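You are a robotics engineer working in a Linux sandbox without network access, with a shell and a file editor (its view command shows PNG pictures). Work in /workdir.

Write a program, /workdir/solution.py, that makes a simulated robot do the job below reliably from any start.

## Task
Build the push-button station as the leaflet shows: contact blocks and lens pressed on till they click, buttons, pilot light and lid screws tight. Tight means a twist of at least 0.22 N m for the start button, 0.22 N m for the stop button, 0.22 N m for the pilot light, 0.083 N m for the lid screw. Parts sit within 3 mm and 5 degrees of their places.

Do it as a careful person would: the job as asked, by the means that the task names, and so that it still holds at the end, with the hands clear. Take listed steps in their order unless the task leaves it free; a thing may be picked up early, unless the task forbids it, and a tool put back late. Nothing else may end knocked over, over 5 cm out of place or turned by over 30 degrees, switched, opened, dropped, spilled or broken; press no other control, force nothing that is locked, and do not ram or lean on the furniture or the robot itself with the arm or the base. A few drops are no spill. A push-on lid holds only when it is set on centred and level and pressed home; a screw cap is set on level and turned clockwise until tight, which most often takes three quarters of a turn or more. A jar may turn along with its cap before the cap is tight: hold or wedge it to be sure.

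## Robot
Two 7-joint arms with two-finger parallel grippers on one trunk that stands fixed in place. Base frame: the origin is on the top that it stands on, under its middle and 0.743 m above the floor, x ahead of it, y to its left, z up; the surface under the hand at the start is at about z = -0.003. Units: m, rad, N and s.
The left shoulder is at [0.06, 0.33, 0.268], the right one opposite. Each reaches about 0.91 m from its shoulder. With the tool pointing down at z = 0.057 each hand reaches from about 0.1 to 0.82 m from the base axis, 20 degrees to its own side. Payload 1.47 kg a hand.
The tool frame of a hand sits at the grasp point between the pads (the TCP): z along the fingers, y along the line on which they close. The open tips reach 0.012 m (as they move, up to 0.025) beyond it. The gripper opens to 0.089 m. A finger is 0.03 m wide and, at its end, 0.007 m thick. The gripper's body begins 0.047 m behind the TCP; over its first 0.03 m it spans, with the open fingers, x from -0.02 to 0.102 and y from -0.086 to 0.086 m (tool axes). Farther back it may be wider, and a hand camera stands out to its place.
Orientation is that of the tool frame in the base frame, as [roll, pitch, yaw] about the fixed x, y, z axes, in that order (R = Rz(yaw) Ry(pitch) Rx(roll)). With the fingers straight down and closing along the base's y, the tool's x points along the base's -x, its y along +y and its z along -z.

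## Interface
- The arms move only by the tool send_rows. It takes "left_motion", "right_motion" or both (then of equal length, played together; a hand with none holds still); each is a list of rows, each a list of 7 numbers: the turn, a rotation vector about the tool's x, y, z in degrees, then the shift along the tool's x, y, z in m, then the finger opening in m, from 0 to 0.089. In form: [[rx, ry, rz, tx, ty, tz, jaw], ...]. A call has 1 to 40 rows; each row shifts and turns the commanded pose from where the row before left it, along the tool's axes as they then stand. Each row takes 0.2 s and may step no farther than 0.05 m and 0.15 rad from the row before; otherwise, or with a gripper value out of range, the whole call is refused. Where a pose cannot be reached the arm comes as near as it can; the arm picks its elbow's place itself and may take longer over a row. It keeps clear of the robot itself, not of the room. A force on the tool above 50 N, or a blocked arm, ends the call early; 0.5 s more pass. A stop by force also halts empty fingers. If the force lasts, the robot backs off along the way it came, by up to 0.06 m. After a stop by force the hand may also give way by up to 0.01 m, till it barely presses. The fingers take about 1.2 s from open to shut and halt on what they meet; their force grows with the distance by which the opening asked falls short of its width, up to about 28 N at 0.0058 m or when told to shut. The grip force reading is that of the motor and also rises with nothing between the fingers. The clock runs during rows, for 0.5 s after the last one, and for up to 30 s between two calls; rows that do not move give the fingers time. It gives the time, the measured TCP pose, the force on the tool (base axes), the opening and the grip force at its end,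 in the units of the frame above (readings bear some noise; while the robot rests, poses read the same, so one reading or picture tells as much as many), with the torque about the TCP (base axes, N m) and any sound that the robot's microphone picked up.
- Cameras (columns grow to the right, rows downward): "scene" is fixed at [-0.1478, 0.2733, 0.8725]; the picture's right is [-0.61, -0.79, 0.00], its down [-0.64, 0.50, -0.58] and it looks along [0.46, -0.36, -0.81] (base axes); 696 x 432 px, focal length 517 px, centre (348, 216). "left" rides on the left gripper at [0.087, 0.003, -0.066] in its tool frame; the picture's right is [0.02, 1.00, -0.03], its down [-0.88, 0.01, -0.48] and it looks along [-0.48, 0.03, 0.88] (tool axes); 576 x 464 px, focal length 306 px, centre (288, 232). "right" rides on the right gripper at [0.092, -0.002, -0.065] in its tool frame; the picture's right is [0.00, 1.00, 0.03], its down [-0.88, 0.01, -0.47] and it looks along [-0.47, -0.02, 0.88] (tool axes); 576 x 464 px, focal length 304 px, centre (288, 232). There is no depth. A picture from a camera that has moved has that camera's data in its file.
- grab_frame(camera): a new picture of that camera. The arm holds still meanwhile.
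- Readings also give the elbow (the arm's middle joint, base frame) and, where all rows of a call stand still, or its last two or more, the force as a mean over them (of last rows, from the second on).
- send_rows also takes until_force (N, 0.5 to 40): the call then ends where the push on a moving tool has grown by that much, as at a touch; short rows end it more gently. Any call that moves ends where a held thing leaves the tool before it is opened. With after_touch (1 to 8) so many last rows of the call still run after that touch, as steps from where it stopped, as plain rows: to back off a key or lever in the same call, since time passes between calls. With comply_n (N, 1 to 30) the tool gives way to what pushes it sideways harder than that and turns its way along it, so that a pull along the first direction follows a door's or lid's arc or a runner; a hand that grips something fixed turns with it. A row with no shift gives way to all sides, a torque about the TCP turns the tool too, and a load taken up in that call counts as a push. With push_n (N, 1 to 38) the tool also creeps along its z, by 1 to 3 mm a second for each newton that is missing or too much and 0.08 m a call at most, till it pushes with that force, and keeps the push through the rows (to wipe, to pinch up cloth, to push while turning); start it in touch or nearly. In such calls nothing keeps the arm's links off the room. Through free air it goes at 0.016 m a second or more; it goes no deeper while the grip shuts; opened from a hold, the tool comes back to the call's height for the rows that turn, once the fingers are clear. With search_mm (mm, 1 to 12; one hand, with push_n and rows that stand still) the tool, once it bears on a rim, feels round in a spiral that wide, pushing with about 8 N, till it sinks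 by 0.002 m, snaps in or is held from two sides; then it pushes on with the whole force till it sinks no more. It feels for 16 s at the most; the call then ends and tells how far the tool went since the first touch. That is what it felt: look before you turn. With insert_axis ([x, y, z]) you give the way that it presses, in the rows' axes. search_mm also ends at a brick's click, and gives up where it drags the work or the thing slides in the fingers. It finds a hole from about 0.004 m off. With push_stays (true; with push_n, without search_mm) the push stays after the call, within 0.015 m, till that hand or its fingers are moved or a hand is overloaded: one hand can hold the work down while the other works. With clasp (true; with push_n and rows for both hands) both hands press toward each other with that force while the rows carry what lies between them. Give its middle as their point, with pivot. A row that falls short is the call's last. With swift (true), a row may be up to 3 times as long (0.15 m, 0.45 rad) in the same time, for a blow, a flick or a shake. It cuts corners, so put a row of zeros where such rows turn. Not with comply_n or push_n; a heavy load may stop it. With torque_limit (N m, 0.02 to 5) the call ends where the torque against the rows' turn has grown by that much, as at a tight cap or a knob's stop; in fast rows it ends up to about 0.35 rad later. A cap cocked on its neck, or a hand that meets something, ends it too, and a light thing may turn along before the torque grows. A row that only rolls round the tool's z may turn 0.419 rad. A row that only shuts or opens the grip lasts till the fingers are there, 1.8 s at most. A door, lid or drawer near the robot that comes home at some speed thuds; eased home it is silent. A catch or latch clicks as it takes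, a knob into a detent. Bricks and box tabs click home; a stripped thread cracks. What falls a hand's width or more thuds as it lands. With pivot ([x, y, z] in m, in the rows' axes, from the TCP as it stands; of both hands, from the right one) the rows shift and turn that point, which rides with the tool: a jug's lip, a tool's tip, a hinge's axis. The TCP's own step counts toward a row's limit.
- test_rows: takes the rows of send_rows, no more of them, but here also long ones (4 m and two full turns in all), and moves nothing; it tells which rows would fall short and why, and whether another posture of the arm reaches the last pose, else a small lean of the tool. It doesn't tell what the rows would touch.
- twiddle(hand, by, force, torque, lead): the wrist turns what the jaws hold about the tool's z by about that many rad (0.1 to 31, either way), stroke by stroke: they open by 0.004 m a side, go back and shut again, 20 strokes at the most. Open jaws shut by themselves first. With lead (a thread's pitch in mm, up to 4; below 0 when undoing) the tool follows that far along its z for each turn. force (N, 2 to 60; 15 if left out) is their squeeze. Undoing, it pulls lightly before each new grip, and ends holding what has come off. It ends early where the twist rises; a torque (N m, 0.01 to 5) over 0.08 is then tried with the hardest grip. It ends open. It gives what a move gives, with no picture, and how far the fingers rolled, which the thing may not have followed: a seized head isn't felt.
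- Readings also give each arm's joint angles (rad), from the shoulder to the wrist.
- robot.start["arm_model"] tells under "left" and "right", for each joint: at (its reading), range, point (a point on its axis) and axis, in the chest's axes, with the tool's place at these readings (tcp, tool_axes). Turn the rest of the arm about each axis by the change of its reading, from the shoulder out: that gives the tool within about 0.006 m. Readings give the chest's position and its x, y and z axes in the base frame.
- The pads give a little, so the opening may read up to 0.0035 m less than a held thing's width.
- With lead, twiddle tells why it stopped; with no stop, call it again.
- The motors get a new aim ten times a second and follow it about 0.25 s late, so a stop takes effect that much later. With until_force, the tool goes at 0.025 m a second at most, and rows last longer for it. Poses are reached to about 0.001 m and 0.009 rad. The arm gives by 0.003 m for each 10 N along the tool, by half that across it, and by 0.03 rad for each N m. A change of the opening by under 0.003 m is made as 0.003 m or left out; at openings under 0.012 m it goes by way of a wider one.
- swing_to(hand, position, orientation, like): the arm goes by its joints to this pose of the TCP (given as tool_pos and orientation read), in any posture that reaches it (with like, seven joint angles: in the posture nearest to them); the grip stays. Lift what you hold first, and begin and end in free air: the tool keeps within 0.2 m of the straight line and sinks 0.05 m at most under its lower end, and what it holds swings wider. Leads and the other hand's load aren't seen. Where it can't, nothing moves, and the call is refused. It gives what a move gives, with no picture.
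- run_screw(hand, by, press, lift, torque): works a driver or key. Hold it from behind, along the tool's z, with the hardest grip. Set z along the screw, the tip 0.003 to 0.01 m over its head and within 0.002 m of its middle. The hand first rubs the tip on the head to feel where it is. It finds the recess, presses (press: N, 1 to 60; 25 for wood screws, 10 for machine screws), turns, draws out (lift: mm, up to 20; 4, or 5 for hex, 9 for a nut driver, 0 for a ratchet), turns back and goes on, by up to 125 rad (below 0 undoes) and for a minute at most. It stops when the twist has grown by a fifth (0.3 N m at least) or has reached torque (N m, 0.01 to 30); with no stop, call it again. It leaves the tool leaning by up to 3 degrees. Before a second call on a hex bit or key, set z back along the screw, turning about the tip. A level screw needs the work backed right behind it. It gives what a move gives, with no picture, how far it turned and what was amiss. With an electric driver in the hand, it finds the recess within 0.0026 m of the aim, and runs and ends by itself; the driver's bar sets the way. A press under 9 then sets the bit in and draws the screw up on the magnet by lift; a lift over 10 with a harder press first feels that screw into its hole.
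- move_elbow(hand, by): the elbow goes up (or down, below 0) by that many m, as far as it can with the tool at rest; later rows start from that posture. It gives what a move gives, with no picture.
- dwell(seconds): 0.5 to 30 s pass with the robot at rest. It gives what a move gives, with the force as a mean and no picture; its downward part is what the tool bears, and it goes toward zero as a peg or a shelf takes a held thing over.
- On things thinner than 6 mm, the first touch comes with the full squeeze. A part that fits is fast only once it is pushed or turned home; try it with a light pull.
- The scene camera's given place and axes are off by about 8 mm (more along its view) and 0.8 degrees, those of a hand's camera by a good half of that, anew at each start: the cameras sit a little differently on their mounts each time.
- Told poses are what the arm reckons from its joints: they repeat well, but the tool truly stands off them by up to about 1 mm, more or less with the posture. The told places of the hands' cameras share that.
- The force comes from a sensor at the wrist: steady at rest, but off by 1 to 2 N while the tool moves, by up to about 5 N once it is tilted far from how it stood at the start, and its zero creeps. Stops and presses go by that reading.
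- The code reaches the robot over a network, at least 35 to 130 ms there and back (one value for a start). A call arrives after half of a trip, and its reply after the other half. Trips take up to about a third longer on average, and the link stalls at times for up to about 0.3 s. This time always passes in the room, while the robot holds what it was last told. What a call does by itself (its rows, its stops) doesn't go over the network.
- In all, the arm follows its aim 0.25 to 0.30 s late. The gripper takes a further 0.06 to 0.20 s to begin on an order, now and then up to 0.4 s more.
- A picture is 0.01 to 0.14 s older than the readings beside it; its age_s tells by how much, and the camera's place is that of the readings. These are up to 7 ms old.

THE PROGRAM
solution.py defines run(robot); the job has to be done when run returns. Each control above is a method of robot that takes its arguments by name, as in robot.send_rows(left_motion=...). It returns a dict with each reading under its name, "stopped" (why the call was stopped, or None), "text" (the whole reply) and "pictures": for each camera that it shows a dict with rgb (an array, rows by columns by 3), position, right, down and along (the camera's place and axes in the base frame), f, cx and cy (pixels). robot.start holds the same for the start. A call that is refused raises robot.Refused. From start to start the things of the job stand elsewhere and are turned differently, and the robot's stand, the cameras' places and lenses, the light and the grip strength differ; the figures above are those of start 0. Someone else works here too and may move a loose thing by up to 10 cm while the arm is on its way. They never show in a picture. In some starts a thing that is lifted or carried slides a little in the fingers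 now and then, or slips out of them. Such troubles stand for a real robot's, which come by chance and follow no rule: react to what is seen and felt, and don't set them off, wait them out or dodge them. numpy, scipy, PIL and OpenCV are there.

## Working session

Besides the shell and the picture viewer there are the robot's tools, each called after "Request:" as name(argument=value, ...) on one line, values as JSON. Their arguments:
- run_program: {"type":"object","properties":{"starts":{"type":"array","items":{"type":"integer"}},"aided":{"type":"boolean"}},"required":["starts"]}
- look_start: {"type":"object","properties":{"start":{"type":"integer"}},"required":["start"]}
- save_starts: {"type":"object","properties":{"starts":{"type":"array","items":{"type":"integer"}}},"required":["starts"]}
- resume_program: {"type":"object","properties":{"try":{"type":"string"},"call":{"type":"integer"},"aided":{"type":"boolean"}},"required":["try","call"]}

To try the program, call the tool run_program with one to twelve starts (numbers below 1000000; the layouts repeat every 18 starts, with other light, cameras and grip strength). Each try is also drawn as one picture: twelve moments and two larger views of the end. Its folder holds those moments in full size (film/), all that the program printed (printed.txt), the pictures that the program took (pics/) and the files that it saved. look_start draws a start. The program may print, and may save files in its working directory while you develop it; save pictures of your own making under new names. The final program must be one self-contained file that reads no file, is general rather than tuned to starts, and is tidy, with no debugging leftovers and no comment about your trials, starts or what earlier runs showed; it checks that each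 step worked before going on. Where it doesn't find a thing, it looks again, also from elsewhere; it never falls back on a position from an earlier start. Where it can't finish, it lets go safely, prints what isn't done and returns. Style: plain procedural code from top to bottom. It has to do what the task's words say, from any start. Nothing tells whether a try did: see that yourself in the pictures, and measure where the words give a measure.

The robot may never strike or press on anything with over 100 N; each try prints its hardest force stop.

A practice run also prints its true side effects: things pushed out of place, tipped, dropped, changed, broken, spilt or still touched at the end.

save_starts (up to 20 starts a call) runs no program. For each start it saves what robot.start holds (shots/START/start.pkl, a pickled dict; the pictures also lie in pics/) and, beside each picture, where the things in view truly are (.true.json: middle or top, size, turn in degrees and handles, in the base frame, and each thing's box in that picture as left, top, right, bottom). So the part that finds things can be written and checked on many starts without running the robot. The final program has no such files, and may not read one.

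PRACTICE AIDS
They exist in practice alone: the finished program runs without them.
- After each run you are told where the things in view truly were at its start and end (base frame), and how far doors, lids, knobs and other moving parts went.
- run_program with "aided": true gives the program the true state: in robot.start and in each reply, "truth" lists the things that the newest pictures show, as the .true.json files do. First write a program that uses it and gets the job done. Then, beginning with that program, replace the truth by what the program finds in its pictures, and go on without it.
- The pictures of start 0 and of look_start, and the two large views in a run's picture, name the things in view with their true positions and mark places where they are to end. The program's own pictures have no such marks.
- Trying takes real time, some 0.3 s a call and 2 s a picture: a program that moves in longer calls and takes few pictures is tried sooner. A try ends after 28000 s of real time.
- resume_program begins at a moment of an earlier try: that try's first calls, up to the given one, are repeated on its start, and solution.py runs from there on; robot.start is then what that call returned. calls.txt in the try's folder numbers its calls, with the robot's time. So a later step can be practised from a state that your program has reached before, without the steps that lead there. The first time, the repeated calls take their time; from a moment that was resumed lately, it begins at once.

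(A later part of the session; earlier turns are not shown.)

```bash
cd /workdir; ls; ls dev; wc -l dev/*.py
```

```text
dev
pics
runs
shots
solution.py
start0
v
c1.pkl
c1.py
c2.pkl
c2.py
c3.pkl
c3.py
c4.py
c5.py
c6.py
c7.py
kin0.py
lib0.py
m0.pkl
m0b.pkl
mont.py
p1_geom.py
p3_vision.py
t1.py
t2.py
t3.py
t4.py
vis_dev.py
   16 dev/c1.py
   22 dev/c2.py
   34 dev/c3.py
   20 dev/c4.py
   18 dev/c5.py
   45 dev/c6.py
   26 dev/c7.py
   57 dev/kin0.py
   53 dev/lib0.py
   16 dev/mont.py
  132 dev/p1_geom.py
  194 dev/p3_vision.py
   12 dev/t1.py
   29 dev/t2.py
   28 dev/t3.py
   19 dev/t4.py
  184 dev/vis_dev.py
  905 total
```

```bash
cd /workdir/dev; cat p1_geom.py; cat p3_vision.py
```

```text
"""Builds the push-button station of the leaflet with two arms and their hand cameras."""
import cv2
import numpy as np
from scipy.spatial.transform import Rotation

MM = 0.001
EX, EY, EZ = np.eye(3)
HANDS = ("left", "right")
S = {}


# ---------------------------------------------------------------- geometry

def unit(v):
    v = np.asarray(v, float)
    return v / (np.linalg.norm(v, axis=-1, keepdims=True) + 1e-12)


def turn(axis, angle):
    return Rotation.from_rotvec(unit(axis) * angle).as_matrix()


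def rotvec(R):
    return Rotation.from_matrix(R).as_rotvec()


def rz(degrees):
    return turn(EZ, np.radians(degrees))


def heading(v):
    return np.degrees(np.arctan2(v[1], v[0]))


def wrap(degrees):
    return (degrees + 180) % 360 - 180


def vec(x, y, z):
    return np.array([x, y, z], float)


# ---------------------------------------------------------------- edge models, in mm
# A piece has convex solids (planes) and edge samples. A sample holds its point, its tangent,
# the normals of the two faces that meet there and a flag for edges seen only as an outline.

def edge_line(a, b, n1, n2, smooth=0, gap=1.5):
    a, b = np.asarray(a, float), np.asarray(b, float)
    count = int(np.clip(round(np.linalg.norm(b - a) / gap), 2, 50))
    at = (np.arange(count)[:, None] + 0.5) / count
    return np.hstack([a + at * (b - a), np.tile(np.r_[unit(b - a), n1, n2, smooth], (count, 1))])


def box(x0, x1, y0, y1, z0, z1, fillet=0.0):
    ends = np.array([sorted((x0, x1)), sorted((y0, y1)), sorted((z0, z1))], float)
    axes = np.eye(3)
    planes = [np.r_[axes[i] * (2 * k - 1), ends[i, k] * (2 * k - 1) - 0.3 * fillet] for i in range(3) for k in (0, 1)]
    edges = []
    for i in range(3):
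        j, k = (i + 1) % 3, (i + 2) % 3
        for u, v in ((0, 0), (0, 1), (1, 0), (1, 1)):
            n1, n2 = axes[j] * (2 * u - 1), axes[k] * (2 * v - 1)
            corner = axes[j] * ends[j, u] + axes[k] * ends[k, v] - fillet * (n1 + n2)
            a, b = corner + axes[i] * (ends[i, 0] + fillet), corner + axes[i] * (ends[i, 1] - fillet)
            if not fillet:
                edges.append(edge_line(a, b, n1, n2))
                continue
            fan = [n1 * np.cos(w) + n2 * np.sin(w) for w in np.linspace(0, np.pi / 2, 4)]
            for m1, m2 in zip(fan, fan[1:]):
                edges.append(edge_line(a + fillet * unit(m1 + m2), b + fillet * unit(m1 + m2), m1, m2, 1))
    return [np.array(planes)], np.vstack(edges)


def ring(radius, centre, normal=EZ):
    """A circle drawn on a flat face, such as the rim of a hole."""
    u = unit(np.cross(normal, EY if abs(normal[1]) < 0.5 else EX))
    v = np.cross(normal, u)
    a = np.linspace(0, 2 * np.pi, 16 if radius < 5 else 48, endpoint=False)[:, None]
    out, along = np.cos(a) * u + np.sin(a) * v, np.cos(a) * v - np.sin(a) * u
    return [], np.hstack([centre + radius * out, along, np.tile(np.r_[normal, normal, 0], (len(a), 1))])


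def lathe(profile, x=0.0, y=0.0):
    """A turned body; the profile lists (radius, height) from the foot's rim to the top's rim."""
    path = np.array([(0, profile[0][1])] + list(profile) + [(0, profile[-1][1])], float)
    step = np.diff(path, axis=0)
    slope = unit(np.c_[step[:, 1], -step[:, 0]])
    count = 24 if path[:, 0].max() < 5 else 48
    a = np.linspace(0, 2 * np.pi, count, endpoint=False)
    out, centre = np.c_[np.cos(a), np.sin(a), 0 * a], vec(x, y, 0)
    solids, edges = [], []
    for i in range(1, len(path) - 1):
        n1, n2 = (out * n[0] + EZ * n[1] for n in slope[i - 1:i + 1])
        edges.append(np.c_[centre + out * path[i, 0] + EZ * path[i, 1], np.cross(EZ, out), n1, n2, 0 * a])
        if step[i, 1] > 0:
            foot, top = (centre + out * r + EZ * z for r, z in path[i:i + 2])
            n1, n3 = n2 @ rz(180 / count), n2 @ rz(-180 / count)
            edges += [edge_line(foot[k], top[k], n1[k], n3[k], 1) for k in range(count)]
            sides = np.c_[n2, np.sum(n2 * foot, 1) - 0.02 * path[i, 0]][::count // 12]
            solids.append(np.vstack([sides, np.r_[EZ, path[i + 1, 1]], np.r_[-EZ, -path[i, 1]]]))
    return solids, np.vstack(edges)


def join(pieces):
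    """Joins pieces into a shape in metres and drops the edges that lie inside the union."""
    solids = [s for piece in pieces for s in piece[0]]
    edges = np.vstack([piece[1] for piece in pieces])
    shape = {"planes": np.vstack(solids) * [1, 1, 1, MM], "first": np.cumsum([0] + [len(s) for s in solids[:-1]])}
    keep = np.ones(len(edges), bool)
    for a, b in ((6, 9), (9, 6)):
        probe = edges[:, :3] + 0.1 * edges[:, a:a + 3] - 0.02 * edges[:, b:b + 3]
        keep &= ~inside(shape, probe * MM)
    edges = edges[keep]
    shape.update(P=edges[:, :3] * MM, T=edges[:, 3:6], A=edges[:, 6:9], B=edges[:, 9:12], smooth=edges[:, 12] > 0)
    return shape


def inside(shape, points, margin=0.0):
    height = points @ shape["planes"][:, :3].T - shape["planes"][:, 3]
    return (np.maximum.reduceat(height, shape["first"], axis=1) < margin).any(1)


def hidden(shape, points, eye, margin=-0.15 * MM):
    """Which points the shape hides from the eye; all in the shape's frame."""
    normals = shape["planes"][:, :3].T
    room = shape["planes"][:, 3] + margin - points @ normals
    rate = (eye - points) @ normals
    rate[np.abs(rate) < 1e-9] = 1e-9
    t = room / rate
    enter = np.maximum.reduceat(np.where(rate < 0, t, 0), shape["first"], axis=1)
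    leave = np.minimum.reduceat(np.where(rate > 0, t, 1), shape["first"], axis=1)
    return (leave > np.maximum(enter, 0)).any(1)


# ---------------------------------------------------------------- pictures and edge fitting

def pad_tip(jaw):
    """How far the pads reach beyond the tool point; the fingers swing on links."""
    return -0.0361 + np.sqrt(0.0602 ** 2 - (min(jaw, 0.089) / 2 - 0.007) ** 2)


def finger_solids(jaw):
    w, t = jaw / MM / 2, pad_tip(jaw) / MM
    return join([box(-16.5, 16.5, k * (w - 0.6), k * (w + 8), t - 45, t + 1.5) for k in (1, -1)]
                + [box(-9, 9, k * w, k * (w + 15), t - 45, t - 13) for k in (1, -1)]
                + [box(-19, 19, k * (w - 3), k * (w + 32), t - 90, t - 36) for k in (1, -1)])


def finger_edges(jaw):
    w, t = jaw / MM / 2, pad_tip(jaw) / MM
    solids, edges = [], []
    for k in (1, -1):
        out, pad = k * EY, k * (w + 0.12)
        edges += [edge_line((-11, pad, t), (11, pad, t), -out, EZ, gap=0.6),
                  edge_line((-14.6, pad, t - 35), (-14.6, pad, t - 3), -out, -EX, gap=1),
                  edge_line((14.6, pad, t - 35), (14.6, pad, t - 3), -out, EX, gap=2),
                  edge_line((15.7, k * (w + 7.05), t - 13), (15.7, k * (w + 7.05), t - 1.5), out, EX, gap=0.5),
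                  edge_line((15.7, k * (w + 2.17), t - 35), (15.7, k * (w + 2.17), t - 2), -out, EX, gap=2),
                  edge_line((15.7, k * (w + 3.2), t - 0.9), (15.7, k * (w + 6.2), t - 0.9), EZ, EX, gap=0.3)]
        solids += box(-14, 14, k * (w + 0.5), k * (w + 6.5), t - 45, t - 0.8)[0]
    return join([(solids, np.vstack(edges))])


def make_view(picture, hand, tool, jaw):
    """A picture with its camera, and with the fingers that stand in it if it is a hand's."""
    axes = Rotation.from_matrix(np.array([picture["right"], picture["down"], picture["along"]]).T).as_matrix()
    rgb = np.ascontiguousarray(picture["rgb"], np.uint8)
    view = {"rgb": rgb, "img": cv2.GaussianBlur(rgb.astype(np.float32), (0, 0), 0.6), "hand": hand, "jaw": jaw,
            "f": picture["f"], "mid": np.array([picture["cx"], picture["cy"]]) - 0.5,
            "told": (np.array(picture["position"], float), axes), "p": tool[0], "R": tool[1],
            "fingers": finger_solids(jaw)}
    set_mount(view, S["mount"][hand])
    return view


def set_mount(view, error):
    place, axes = view["told"]
    view["c"], view["C"] = place + axes @ error[:3], axes @ Rotation.from_rotvec(error[3:]).as_matrix()


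def project(view, points):
    local = (points - view["c"]) @ view["C"]
    return local[..., :2] / np.maximum(local[..., 2:], 1e-3) * view["f"] + view["mid"]


def on_plane(view, pixels, z):
    pixels = np.asarray(pixels, float)
    rays = np.concatenate([(pixels - view["mid"]) / view["f"], np.ones(pixels.shape[:-1] + (1,))], -1) @ view["C"].T
    return view["c"] + rays * ((z - view["c"][2]) / np.minimum(rays[..., 2:], -1e-3))


def sample(image, pixels):
    """The image at these pixels, interpolated; any number of them in any arrangement."""
    flat = pixels.reshape(-1, 2).astype(np.float32)
    grid = np.resize(flat, (len(flat) // 1024 + 1, 1024, 2))
    values = cv2.remap(image, grid, None, cv2.INTER_LINEAR, borderMode=cv2.BORDER_REPLICATE)
    return values.reshape((-1,) + image.shape[2:])[:len(flat)].reshape(pixels.shape[:-1] + image.shape[2:])


def in_picture(view, points, border=5):
    pixels = project(view, points)
    size = np.array(view["rgb"].shape[1::-1])
    return ((pixels > border) & (pixels < size - 1 - border)).all(-1)


def to_world(body, points):
    return points * body["s"] @ body["R"].T + body["t"]


def to_body(body, points):
    return (points - body["t"]) @ body["R"] / body["s"]


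def unblocked(view, points, others=()):
    """Which points lie in the picture and behind neither the fingers nor the other bodies."""
    seen = in_picture(view, points)
    seen &= ~hidden(view["fingers"], (points - view["p"]) @ view["R"], (view["c"] - view["p"]) @ view["R"])
    for other in others:
        seen &= ~hidden(other["shape"], to_body(other, points), to_body(other, view["c"]), 0.5 * MM)
    return seen


def edge_samples(body, view, others=()):
    """The body's edge samples that the camera sees: points, pixels and normals in the picture."""
    shape, eye = body["shape"], to_body(body, view["c"])
    ray = unit(eye - shape["P"])
    a, b = np.sum(ray * shape["A"], 1), np.sum(ray * shape["B"], 1)
    index = np.flatnonzero(np.where(shape["smooth"], a * b < 0, np.maximum(a, b) > 0.05))
    index = index[~hidden(shape, shape["P"][index], eye)]
    points = to_world(body, shape["P"][index])
    seen = in_picture(view, points) if body.get("kind") == "fingers" else unblocked(view, points, others)
    index, points = index[seen], points[seen]
    pixels = project(view, points)
    along = unit(project(view, points + 1e-4 * shape["T"][index] @ body["R"].T) - pixels)
    return points, pixels, along[:, ::-1] * [1, -1]


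def edge_terms(body, view, reach, others=()):
    """Per sample: its point, the offset (px) of the nearest edge, a weight, and d(offset)/d(point)."""
    points, pixels, normal = edge_samples(body, view, others)
    if not len(points):
        return points, np.zeros(0), np.zeros(0), points
    steps = np.arange(-2 * reach - 2, 2 * reach + 3) * 0.5
    line = pixels[:, None] + steps[:, None] * normal[:, None]
    profile = sum(sample(view["img"], line + k * normal[:, None, ::-1] * [1, -1]) for k in (-1, 0, 1)) / 3
    slope, steps = np.linalg.norm(profile[:, 2:] - profile[:, :-2], axis=2), steps[2:-2]
    peak = (slope[:, 1:-1] >= slope[:, 2:]) & (slope[:, 1:-1] > slope[:, :-2])
    merit = np.sqrt(slope[:, 1:-1]) * peak / (1 + (1.5 * steps / reach) ** 2)
    best, rows = merit.argmax(1), np.arange(len(points))
    a, b, c = (slope[rows, best + k] for k in range(3))
    offset = steps[best] + 0.25 * np.clip((a - c) / np.minimum(a - 2 * b + c, -1e-6), -1, 1)
    weight = np.clip((b - 2) / 10, 0, 1) * peak.any(1) / (1 + (offset / (0.2 * reach + 0.1)) ** 2)
    local = (points - view["c"]) @ view["C"]
    rate = np.c_[normal, -np.sum(normal * local[:, :2], 1) / local[:, 2]] * (view["f"] / local[:, 2:]) @ view["C"].T
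    return points, offset, weight, rate


def edge_field(view, blur):
    """The picture's edges as strength times (cos, sin) of twice their normal's angle."""
    if blur not in view:
        soft = cv2.GaussianBlur(view["img"], (0, 0), blur)
        gx, gy = (cv2.Sobel(soft, cv2.CV_32F, k, 1 - k) * (blur + 0.5) / 8 for k in (1, 0))
        field = np.dstack([np.sum(gx * gx - gy * gy, 2), np.sum(2 * gx * gy, 2)])
        strength = np.sqrt(np.linalg.norm(field, axis=2, keepdims=True)) + 1e-6
        view[blur] = field / (strength * (strength + 12))
    return view[blur]


def edge_scores(view, points, normal, shifts, blur):
    """How well the edge samples meet the picture's edges after each of the shifts."""
    field = sample(edge_field(view, blur), project(view, points + shifts[:, None]))
    double = np.c_[normal[:, 0] ** 2 - normal[:, 1] ** 2, 2 * normal[:, 0] * normal[:, 1]]
    return np.maximum(np.sum(field * double, 2), -0.1).sum(1)


def lattice(axes, spans, step):
    ticks = [np.arange(-(span // step), span // step + 1) * step for span in spans]
    return np.stack(np.meshgrid(*ticks), -1).reshape(-1, len(spans)) @ np.array(axes)


def finger_body(view):
    return {"kind": "fingers", "shape": finger_edges(view["jaw"]), "R": view["R"], "t": view["p"], "s": 1.0}


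def rough_mount(hand, views):
    """Finds the camera's true seat from where its own fingers stand in the pictures."""
    error = np.zeros(6)
    for span, step, blur in ((0.012, 0.001, 2.0), (0.0015, 0.0003, 1.0)):
        shifts = lattice(np.diag([1, 1, 1.6]), [span] * 3, step)
        score = 0
        for view in views:
            set_mount(view, error)
            points, _, normal = edge_samples(finger_body(view), view)
            score = score + edge_scores(view, points[::2], normal[::2], -shifts @ view["C"].T, blur)
        error[:3] += shifts[score.argmax()]
    S["mount"][hand] = error
    for view in views:
        set_mount(view, error)


def fine_mount(hand, views, bodies, reaches=(4, 3, 3, 2, 2, 1, 1)):
    """Fits the camera's seat, the kit's scale and the poses of upright bodies to all the views."""
    size = 7 + 4 * len(bodies)
    error = S["mount"][hand]
    for reach in reaches:
        hessian, gradient = np.diag([1e4] * 3 + [1e4] * 3 + [10.0] * (size - 6)), np.zeros(size)
        for view in views:
            for k, body in enumerate(list(bodies) + [finger_body(view)]):
                points, offset, weight, rate = edge_terms(body, view, reach)
                jacobian = np.zeros((len(points), size))
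                jacobian[:, :3] = -rate @ view["told"][1]
                jacobian[:, 3:6] = -np.cross(points - view["c"], rate) @ view["C"]
                if k < len(bodies):
                    arm = points - body["t"]
                    jacobian[:, 6] = np.sum(rate * arm, 1) / body["s"]
                    jacobian[:, 7 + 4 * k:11 + 4 * k] = np.c_[rate, np.cross(arm, rate)[:, 2]]
                hessian += jacobian.T @ (jacobian * weight[:, None])
                gradient += jacobian.T @ (weight * offset)
        step = np.linalg.solve(hessian, gradient)
        error += step[:6]
        for k, body in enumerate(bodies):
            body["s"] += step[6]
            body["t"] = body["t"] + step[7 + 4 * k:10 + 4 * k]
            body["R"] = turn(EZ, step[10 + 4 * k]) @ body["R"]
        for view in views:
            set_mount(view, error)
```

```bash
cd /workdir/dev; cat lib0.py kin0.py t4.py; cat vis_dev.py
```

```text
import numpy as np, cv2, time, pickle
from scipy.spatial.transform import Rotation as Rot
S = {}
def note(r):
    S['last'] = r
    return r
def pose(h):
    r = S['last']
    return np.array(r[h+'_tool_pos'], float), Rot.from_euler('xyz', r[h+'_orientation']).as_matrix()
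def down(yaw_deg, pitch=0):
    a = np.radians(yaw_deg)
    R = Rot.from_euler('z', a).as_matrix() @ np.diag([-1., 1., -1.])
    return R @ Rot.from_euler('y', np.radians(pitch)).as_matrix()
def rows_between(p0, R0, p1, R1, jaw, step=0.045, turn=0.14):
    rv = Rot.from_matrix(R0.T @ R1).as_rotvec()
    n = max(1, int(np.ceil(max(np.linalg.norm(p1-p0)/step, np.linalg.norm(rv)/turn))))
    rows = []
    R = R0
    for i in range(n):
        rows.append([*np.degrees(rv/n), *(R.T @ (p1-p0)/n), jaw])
        R = R @ Rot.from_rotvec(rv/n).as_matrix()
    return [[float(v) for v in r] for r in rows]
def go(h, p, R, jaw=None, step=0.045, **kw):
    robot = S['robot']
    p0, R0 = pose(h)
    if jaw is None: jaw = S.get(h+'jaw', 0.088)
    S[h+'jaw'] = jaw
    rows = rows_between(p0, R0, np.array(p, float), R, jaw, step)
    for i in range(0, len(rows), 40):
        r = note(robot.send_rows(**{h+'_motion': rows[i:i+40]}, **kw))
    p2, R2 = pose(h)
    print('go', h, np.round(p,4), 'err', np.round((p2-p)*1000,1), round(np.degrees(Rot.from_matrix(R.T@R2).magnitude()),2), r['stopped'], 't', r['clock'], 'F', r[h+'_force'], 'w', r[h+'_width'], r[h+'_joint angles'])
    return r
def snap(cam, name):
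    r = S['robot'].grab_frame(camera=cam)
    pic = r['pictures'][cam]
    cv2.imwrite(name+'.png', pic['rgb'][:, :, ::-1])
    pickle.dump((pic, {k:v for k,v in S['last'].items() if k!='pictures'}), open(name+'.pkl','wb'))
    return pic
def cam_pose(h, cam_pos, look, right):
    """tool pose that puts the hand camera there"""
    pic = S['robot'].start['pictures'][h]
    r = S['robot'].start
    p0 = np.array(r[h+'_tool_pos']); R0 = Rot.from_euler('xyz', r[h+'_orientation']).as_matrix()
    C = R0.T @ np.array([pic['right'], pic['down'], pic['along']]).T
    c = R0.T @ (np.array(pic['position'])-p0)
    z = np.array(look,float); z/=np.linalg.norm(z)
    x = np.array(right,float); x-=z*(x@z); x/=np.linalg.norm(x)
    W = np.array([x, np.cross(z,x), z]).T
    R = Rot.from_matrix(W @ C.T).as_matrix()
    return np.array(cam_pos)-R@c, R
def begin(robot):
    S['robot']=robot; note(robot.start)
def rotm(a, t):
    x, y, z = a; c, s = np.cos(t), np.sin(t); k = 1-c
    return np.array([[c+x*x*k, x*y*k-z*s, x*z*k+y*s], [y*x*k+z*s, c+y*y*k, y*z*k-x*s], [z*x*k-y*s, z*y*k+x*s, c+z*z*k]])
def fk(h, q):
    m = S['arm'][h]
    R, t = np.eye(3), np.zeros(3)
    P, A = np.zeros((7,3)), np.zeros((7,3))
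    for i in range(7):
        P[i], A[i] = R@m['point'][i]+t, R@m['axis'][i]
        Q = rotm(A[i], q[i]-m['at'][i])
        R, t = Q@R, Q@(t-P[i])+P[i]
    return R@m['tcp']+t, R@m['R'], P, A
def load_arms(start):
    S['arm'] = {}
    c = np.array(start['chest position']); C = np.array(start['chest axes']).T
    for h, m in start['arm_model'].items():
        ax = np.array(m['axis'])@C.T
        S['arm'][h] = dict(at=np.array(m['at']), lim=np.array(m['range']), point=np.array(m['point'])@C.T+c, axis=ax/np.linalg.norm(ax,axis=1)[:,None], tcp=C@m['tcp']+c, R=Rot.from_matrix(C@np.array(m['tool_axes']).T).as_matrix())
def ik(h, p, R, q, iters=60):
    lim = S['arm'][h]['lim']; q = np.array(q, float)
    for it in range(iters):
        p0, R0, P, A = fk(h, q)
        e = np.r_[p-p0, 0.3*Rot.from_matrix(R@R0.T).as_rotvec()]
        J = np.vstack([np.cross(A, p0-P).T, 0.3*A.T])
        Ji = J.T@np.linalg.inv(J@J.T+1e-4*np.eye(6))
        g = -np.array([0,0,1.0,0,0.3,0,0])*q*0.3
        dq = Ji@e + (np.eye(7)-Ji@J)@g*(it<iters-10)
        dq *= min(1, 0.4/(np.abs(dq).max()+1e-9))
        q = np.clip(q+dq, lim[:,0]+0.05, lim[:,1]-0.05)
    return q, np.linalg.norm(e)
def best_q(h, p, R):
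    best=None
    sh = S['arm'][h]['point'][0]; sg = S['arm'][h]['axis'][0][2]
    b = np.arctan2(p[1]-sh[1], p[0]-sh[0])*np.sign(sg)
    for q7 in (-2,0,2):
        q,e = ik(h,p,R,[b,0,0,2,0,1.2,q7])
        c = e*1000+abs(q[2])+0.3*abs(q[4])+0.2*abs(q[6])
        if best is None or c<best[0]: best=(c,q,e)
    return best[1],best[2]
def swing(h,p,R):
    q,e=best_q(h,np.array(p),R)
    t0=S['last']['clock']
    try:
        r=note(S['robot'].swing_to(hand=h,position=[float(v) for v in p],orientation=Rot.from_matrix(R).as_euler('xyz').tolist(),like=q.tolist()))
    except S['robot'].Refused as ex:
        print('refused',ex,np.round(q,2),e); return None
    p2,R2=pose(h)
    print('swing',h,np.round(p,3),'err',np.round((p2-p)*1000,1),round(np.degrees(Rot.from_matrix(R.T@R2).magnitude()),2),'dt',round(r['clock']-t0,1),'q',np.round(q,2),'dq',np.round(np.array(r[h+'_joint angles'])-q,2),'fkerr',np.round(1000*(fk(h,r[h+'_joint angles'])[0]-p2),1),r['stopped'])
    return r
def look(h, target, az, el, dist, name):
    a,e=np.radians(az),np.radians(el)
    d=np.array([np.cos(a)*np.cos(e),np.sin(a)*np.cos(e),-np.sin(e)])
    p,R=cam_pose(h,np.array(target)-dist*d,d,[-np.sin(a),np.cos(a),0])
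    p0,R0=pose(h)
    if p0[2]<0.2: go(h,[p0[0],p0[1],0.2],R0)
    if swing(h,[p[0],p[1],max(0.2,p[2])],R) is None: return
    go(h,p,R); snap(h,name)
def run(robot):
    t0=time.time()
    begin(robot); load_arms(robot.start)
    T={t['name']:t for t in robot.start['truth']}
    pickle.dump(robot.start,open('start.pkl','wb'))
    l=np.array(T['button box lid']['centre'])+[0,0,0.015]
    b=np.array(T['button box base']['centre'])
    for h,o,sg in (('left','right',-1),('right','left',1)):
        swing(o,[0.3,0.45*sg,0.35],down(180))
        for i,(az,el,d) in enumerate([(0,62,0.2),(90,62,0.2),(180,62,0.2),(-90,62,0.2),(135,85,0.17),(-135,45,0.17),(45,45,0.17),(180,75,0.35)]):
            look(h,l,az,el,d,h+'_l%d'%i)
        for i,(az,el,d) in enumerate([(90,62,0.18),(180,62,0.18),(-90,62,0.18),(180,85,0.18),(135,45,0.17),(-135,45,0.17)]):
            look(h,b,az,el,d,h+'_b%d'%i)
        p,R=pose(h); go(h,[p[0],p[1],0.25],R)
        swing(h,[0.3,-0.25*sg,0.2],down(180))
        for w in (0.089,0.07,0.05,0.035,0.02,0.01,0.0):
            r=note(robot.send_rows(**{h+'_motion':[[0,0,0,0,0,0,w]]})); print(w,r[h+'_width'],r['clock']); snap(h,h+'_f%02d'%round(w*1000))
        note(robot.send_rows(**{h+'_motion':[[0,0,0,0,0,0,0.089]]}))
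    print('real',time.time()-t0)
from p1_geom import *
import p1_geom, pickle, glob
MOUNT={}
def load(path,hand):
    pic,last=pickle.load(open(path,'rb'))
    v=dict(rgb=pic['rgb'],img=cv2.GaussianBlur(pic['rgb'].astype(np.float32),(0,0),0.6),f=pic['f'],mid=np.array([pic['cx']-.5,pic['cy']-.5]),hand=hand,
       C0=Rotation.from_matrix(np.array([pic['right'],pic['down'],pic['along']]).T).as_matrix(),c0=np.array(pic['position']),
       p=np.array(last[hand+'_tool_pos']),R=Rotation.from_euler('xyz',last[hand+'_orientation']).as_matrix(),jaw=last[hand+'_width'],name=path)
    v['C'],v['c']=v['C0'],v['c0']
    return v
def mount(v,m):
    v['C']=v['C0']@Rotation.from_rotvec(m[3:6]).as_matrix(); v['c']=v['c0']+v['C0']@m[:3]
def project(v,X):
    Y=(X-v['c'])@v['C']
    return Y[...,:2]/Y[...,2:]*v['f']+v['mid']
def tip(jaw): return 0.012+0.013*(1-(jaw/0.089)**2)
def fingers(jaw):
    w,t=jaw/MM/2,tip(jaw)/MM
    return join([box(-17,17,k*(w-1),k*(w+10),t-40,t+2) for k in (1,-1)]+[box(-19,19,k*(w-1),k*(w+30),t-90,t-30) for k in (1,-1)])
def visible(shape,R,t,s,v,mask=True):
    eye=(v['c']-t)@R/s
    d=unit(eye-shape['P']); a=np.sum(d*shape['A'],1); b=np.sum(d*shape['B'],1)
    ok=np.where(shape['smooth'],a*b<0,np.maximum(a,b)>0.05)
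    i=np.flatnonzero(ok); i=i[~hidden(shape,shape['P'][i],eye)]
    X=shape['P'][i]*s@R.T+t
    uv=project(v,X); H,W=v['img'].shape[:2]
    ok=(uv>6).all(1)&(uv<[W-7,H-7]).all(1)&((X-v['c'])@v['C'][:,2]>0.02)
    if mask:
        if 'fing' not in v: v['fing']=fingers(v['jaw'])
        ok&=~hidden(v['fing'],(X-v['p'])@v['R'],(v['c']-v['p'])@v['R'])
    return i[ok]
def sample(img,uv):
    uv=uv.astype(np.float32)
    return cv2.remap(img,uv[...,0],uv[...,1],cv2.INTER_LINEAR,borderMode=cv2.BORDER_REPLICATE)
def terms(shape,R,t,s,v,reach,mask=True):
    i=visible(shape,R,t,s,v,mask)
    if len(i)==0: return i,np.zeros((0,3)),np.zeros((0,3)),np.zeros(0),np.zeros(0),np.zeros((0,2))
    X=shape['P'][i]*s@R.T+t; uv=project(v,X)
    tan=unit(project(v,X+1e-4*shape['T'][i]@R.T)-uv); n=tan[:,::-1]*[1,-1]
    k=np.arange(-2*reach-2,2*reach+3)*0.5
    prof=sum(sample(v['img'],uv[:,None]+k[:,None]*n[:,None]+o*tan[:,None]) for o in (-1,0,1))/3
    g=np.linalg.norm(prof[:,2:]-prof[:,:-2],axis=2); k=k[1:-1]
    peak=(g[:,1:-1]>=g[:,2:])&(g[:,1:-1]>g[:,:-2])
    sc=np.sqrt(g[:,1:-1])*peak/(1+(k[1:-1]/reach*1.5)**2)
    j=sc.argmax(1)+1; r=np.arange(len(j))
    a,b,c=g[r,j-1],g[r,j],g[r,j+1]
    off=k[j]+0.25*np.clip((a-c)/np.minimum(a-2*b+c,-1e-6),-1,1)
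    w=np.clip((b-2)/10,0,1)*(sc.max(1)>0)
    Y=(X-v['c'])@v['C']
    G=np.c_[n,-np.sum(n*Y[:,:2],1)/Y[:,2]]*(v['f']/Y[:,2:])@v['C'].T
    return i,X,G,off,w,uv+off[:,None]*n
def overlay(v,items,scale=3,crop=None,gamma=0.7):
    pts=[project(v,sh['P'][visible(sh,R,t,s,v,m)]*s@R.T+t) for sh,R,t,s,m in items]
    al=np.vstack(pts)
    if crop is None:
        lo=np.maximum(al.min(0).astype(int)-12,0); hi=al.max(0).astype(int)+12
    else: lo,hi=np.array(crop[:2]),np.array(crop[2:])
    im=v['rgb'][lo[1]:hi[1],lo[0]:hi[0],::-1]; im=(255*(im/255.)**gamma).astype(np.uint8)
    im=cv2.resize(im,None,fx=scale,fy=scale,interpolation=cv2.INTER_CUBIC)
    for p in (al-lo+.5)*scale-.5: cv2.circle(im,(int(p[0]*16),int(p[1]*16)),10,(255,0,255),-1,cv2.LINE_AA,4)
    return im
def sheet(ims,name,W=1400):
    rows=[[]]
    for im in ims:
        im=im[:,:W]
        if sum(i.shape[1] for i in rows[-1])+im.shape[1]>W: rows.append([])
        rows[-1].append(im)
    out=[]
    for r in rows:
        H=max(i.shape[0] for i in r); r=np.hstack([cv2.copyMakeBorder(i,0,H-i.shape[0],0,0,0) for i in r]); out.append(cv2.copyMakeBorder(r,0,0,0,W-r.shape[1],0))
    cv2.imwrite('/workdir/v/'+name+'.png',np.vstack(out))
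# parametric builds with frozen sample counts
_el=p1_geom.edge_line; _ins=p1_geom.inside
def build(fn,d):
    tape=[]; 
    def el(a,b,n1,n2,smooth=0,gap=1.5):
        e=_el(a,b,n1,n2,smooth,gap); tape.append(len(e)); return e
    def ins(*a):
        r=_ins(*a); tape.append(r); return r
    p1_geom.edge_line,p1_geom.inside=el,ins
    sh=fn(d); D={}
    for k in d:
        it=iter(tape)
        p1_geom.edge_line=lambda a,b,n1,n2,smooth=0,gap=1.5: _el(a,b,n1,n2,smooth,np.linalg.norm(np.array(a,float)-b)/next(it))
        p1_geom.inside=lambda *a: next(it)
        D[k]=(fn({**d,k:d[k]+0.01})['P']-sh['P'])/0.01
    p1_geom.edge_line,p1_geom.inside=_el,_ins
    return sh,D
def bundle(objs,mounts,free_dims,reaches,free_mount=True,view_sd=0.0004,verbose=True,lens=False):
    """objs: dict(fn,d,R,t,s,views,free(list of 'x','y','z','rx','ry','rz','s'))"""
    for reach in reaches:
        idx={}
        def col(k): return idx.setdefault(k,len(idx))
        rows=[]; built={}
        for oi,o in enumerate(objs):
            if id(o['d']) not in built: built[id(o['d'])]=build(o['fn'],o['d'])
            sh,D=built[id(o['d'])]; o['shape']=sh; o['rms']=[]
            for v in o['views']:
                mount(v,mounts[v['key']]); v['c']=v['c']+v.setdefault('dv',np.zeros(3))
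                i,X,G,off,w,tg=terms(sh,o['R'],o['t'],o['s'],v,reach,o.get('mask',True))
                w=w/(1+(off/(0.2*reach))**2); J={}
                o['rms'].append(round(float(np.median(np.abs(off[w>0.1]))),2) if (w>0.1).any() else -1)
                rel=X-o['t']; M=np.cross(rel,G)
                for f in o['free']:
                    J[('o',o.get('share',oi) if f=='s' else oi,f)]={'x':G[:,0],'y':G[:,1],'z':G[:,2],'rx':M[:,0],'ry':M[:,1],'rz':M[:,2],'s':np.sum(G*rel,1)/o['s'],'pitch':M@o['R'][:,1]}[f]
                for k in o['d']:
                    if free_dims is True or k in free_dims: J[('d',id(o['d']),k)]=np.sum(G*(D[k][i]*o['s']@o['R'].T),1)
                if free_mount:
                    A=np.c_[-G@v['C0'],-np.cross(X-v['c'],G)@v['C']]
                    for k in range(6): J[('m',v['key'],k)]=A[:,k]
                if view_sd:
                    for k in range(3): J[('v',v['name'],k)]=-G[:,k]
                if lens:
                    Y=(X-v['c'])@v['C']; rad=np.sum(G*((Y*[1,1,0])@v['C'].T),1)
                    J[('f',v['key'])]=rad; J[('k1',v['key'])]=rad*np.sum(Y[:,:2]**2,1)/Y[:,2]**2
                if J and len(off): rows.append(([col(k) for k in J],np.array(list(J.values())).T,off,w))
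        H=np.zeros((len(idx),)*2); b=np.zeros(len(idx))
        for c,J,off,w in rows: H[np.ix_(c,c)]+=J.T@(J*w[:,None]); b[c]+=J.T@(w*off)
        V={v['name']:v for o in objs for v in o['views']}
        for k,c in idx.items():
            if k[0]=='v': H[c,c]+=1/view_sd**2; b[c]-=V[k[1]]['dv'][k[2]]/view_sd**2
            elif k[0]=='d': H[c,c]+=0.3
            else: H[c,c]+=10
        x=np.linalg.solve(H,b); DD={id(o['d']):o['d'] for o in objs}
        for k,c in idx.items():
            if k[0]=='o':
                o=objs[k[1]]; f=k[2]
                if f in 'xyz': o['t']=o['t']+np.eye(3)['xyz'.index(f)]*x[c]
                elif f=='s':
                    for oj,o2 in enumerate(objs):
                        if o2.get('share',oj)==k[1]: o2['s']+=x[c]
                elif f=='pitch': o['R']=o['R']@turn(EY,x[c])
                else: o['R']=turn(np.eye(3)['xyz'.index(f[1])],x[c])@o['R']
            elif k[0]=='d': DD[k[1]][k[2]]+=x[c]
            elif k[0]=='m': mounts[k[1]][k[2]]+=x[c]
            elif k[0]=='v': V[k[1]]['dv'][k[2]]+=x[c]
            elif verbose: print(k,round(x[c],4))
    if verbose:
        for o in objs: print(o['fn'].__name__,np.round(o['t']*1000,1),'yaw',round(heading(o['R'][:,0]),2),'s',round(o['s'],4),o['rms'])
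        for d in DD.values(): print({k:round(float(v),2) for k,v in d.items()})
        if free_mount:
            for k,m in mounts.items(): print(k,np.round(m[:3]*1000,2),np.round(np.degrees(m[3:]),2))
def lid(d):
    L,W,H=d['L'],d['W'],d['H']
    p=[box(-L,L,-W,W,d['z0'],H,d['fil'])]
    for k in (-1,0,1):
        p+=[lathe([(d['ro'],H),(d['ro'],H+d['hc'])],k*d['pitch'],d['yc']),ring(d['ri'],vec(k*d['pitch'],d['yc'],H+d['hc']))]
    for k in (-1,1): p.append(ring(d['rs'],vec(k*d['xs'],d['ys'],H)))
    return join(p)
def base(d):
    L,W,H,T,F=d['L'],d['W'],d['H'],d['T'],d['F']
    p=[box(-L,L,-W,W,0,F),box(-L,L,-W,-W+T,F,H),box(-L,L,W-T,W,F,H)]
    for k in (-1,1):
        p+=[box(k*L,k*(L-T),-W+T,d['n0'],F,H),box(k*L,k*(L-T),d['n1'],W-T,F,H),box(k*L,k*(L-T),d['n0'],d['n1'],F,d['nz'])]
        p+=[box(k*d['px0'],k*d['px1'],d['py0'],d['py1'],F,d['pz']),ring(d['rs'],vec(k*d['xs'],d['ys'],d['pz']))]
        p+=[box(k*d['tx0'],k*d['tx1'],d['ty0'],d['ty1'],F,d['tz'])]
    for i in range(6):
        for k in (-1,1): p.append(lathe([(d['rp'],F),(d['rp'],d['zp'])],(i-2.5)*d['pitch'],d['yp']+k*d['sp']))
    return join(p)
def finger(d):
    w,t=d['w'],d['t']
    E=[];sol=[]
    for k in (1,-1):
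        Y=k*EY
        E+=[edge_line((-11,k*(w+d['y0']),t-d['pt']),(11,k*(w+d['y0']),t-d['pt']),-Y,EZ,gap=1)]
        for sx in (1,-1):
            E+=[edge_line((sx*d['px'],k*(w+d['y0']),t-40),(sx*d['px'],k*(w+d['y0']),t-5),-Y,sx*EX,gap=1)]
        E+=[edge_line((d['fx'],k*(w+d['y2']),t-15),(d['fx'],k*(w+d['y2']),t-3),Y,EX,gap=1)]
        E+=[edge_line((d['fx'],k*(w+d['y1']),t-40),(d['fx'],k*(w+d['y1']),t-4),-Y,EX,gap=1)]
        E+=[edge_line((d['fx'],k*(w+3.2),t-d['ft']),(d['fx'],k*(w+6.2),t-d['ft']),EZ,EX,gap=0.5)]
        E+=[edge_line((d['ox'],k*(w+d['y3']),t-40),(d['ox'],k*(w+d['y3']),t-19),Y,EX,gap=1)]
        sol+=box(-14,14,k*(w+.5),k*(w+6.5),t-45,t-2.5)[0]
    return join([(sol,np.vstack(E))])
DF=dict(w=44.45,t=12.74,y0=0.12,pt=1.7,px=14.58,fx=15.7,y1=2.17,y2=7.05,ft=2.6,ox=7.6,y3=14.05)
def block(d):
    return join([box(-d['T'],d['T'],-d['W'],d['W'],0,d['H']),box(-d['a'],d['a'],-d['b'],d['b'],d['H'],d['H2'])]+[ring(d['rh'],vec(0,k*d['yh'],0),-EZ) for k in (1,-1)]+[ring(d['rs'],vec(0,k*d['ys'],d['H'])) for k in (1,-1)])
def grommet(d):
    return join([box(k*d['g'],k*d['T'],-d['W'],d['W'],0,d['H'],d['fil']) for k in (1,-1)]+[box(-d['g'],d['g'],-d['cw'],d['cw'],d['c0'],d['c1'])])
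def plate(d):
    return join([box(-d['W'],d['W'],d['y0'],d['y1'],0,d['H']),ring(d['r'],vec(0,0,d['H']))])
def lens(d): return join([lathe([(d['r'],0),(d['r'],d['z1']),(d['r2'],d['z2']),(d['r3'],d['z3'])])])
def start(d): return join([lathe([(d['r0'],0),(d['r0'],d['z0'])]),lathe([(d['r1'],d['z0']),(d['r1'],d['z1'])]),lathe([(d['r2'],d['z1']),(d['r2'],d['z2']),(d['r3'],d['z3'])])])
def stop(d): return join([lathe([(d['r0'],0),(d['r0'],d['z0'])]),lathe([(d['r1'],d['z0']),(d['r1'],d['z1'])]),lathe([(d['rn'],d['z1']),(d['rn'],d['zn'])]),lathe([(d['r2'],d['zn']),(d['r2'],d['z2']),(d['r3'],d['z3'])])])
def screw(d): return join([lathe([(d['r0'],0),(d['r0'],d['z0'])]),lathe([(d['r1'],d['z0']),(d['r1'],d['z1']),(d['r2'],d['z2'])])])
```

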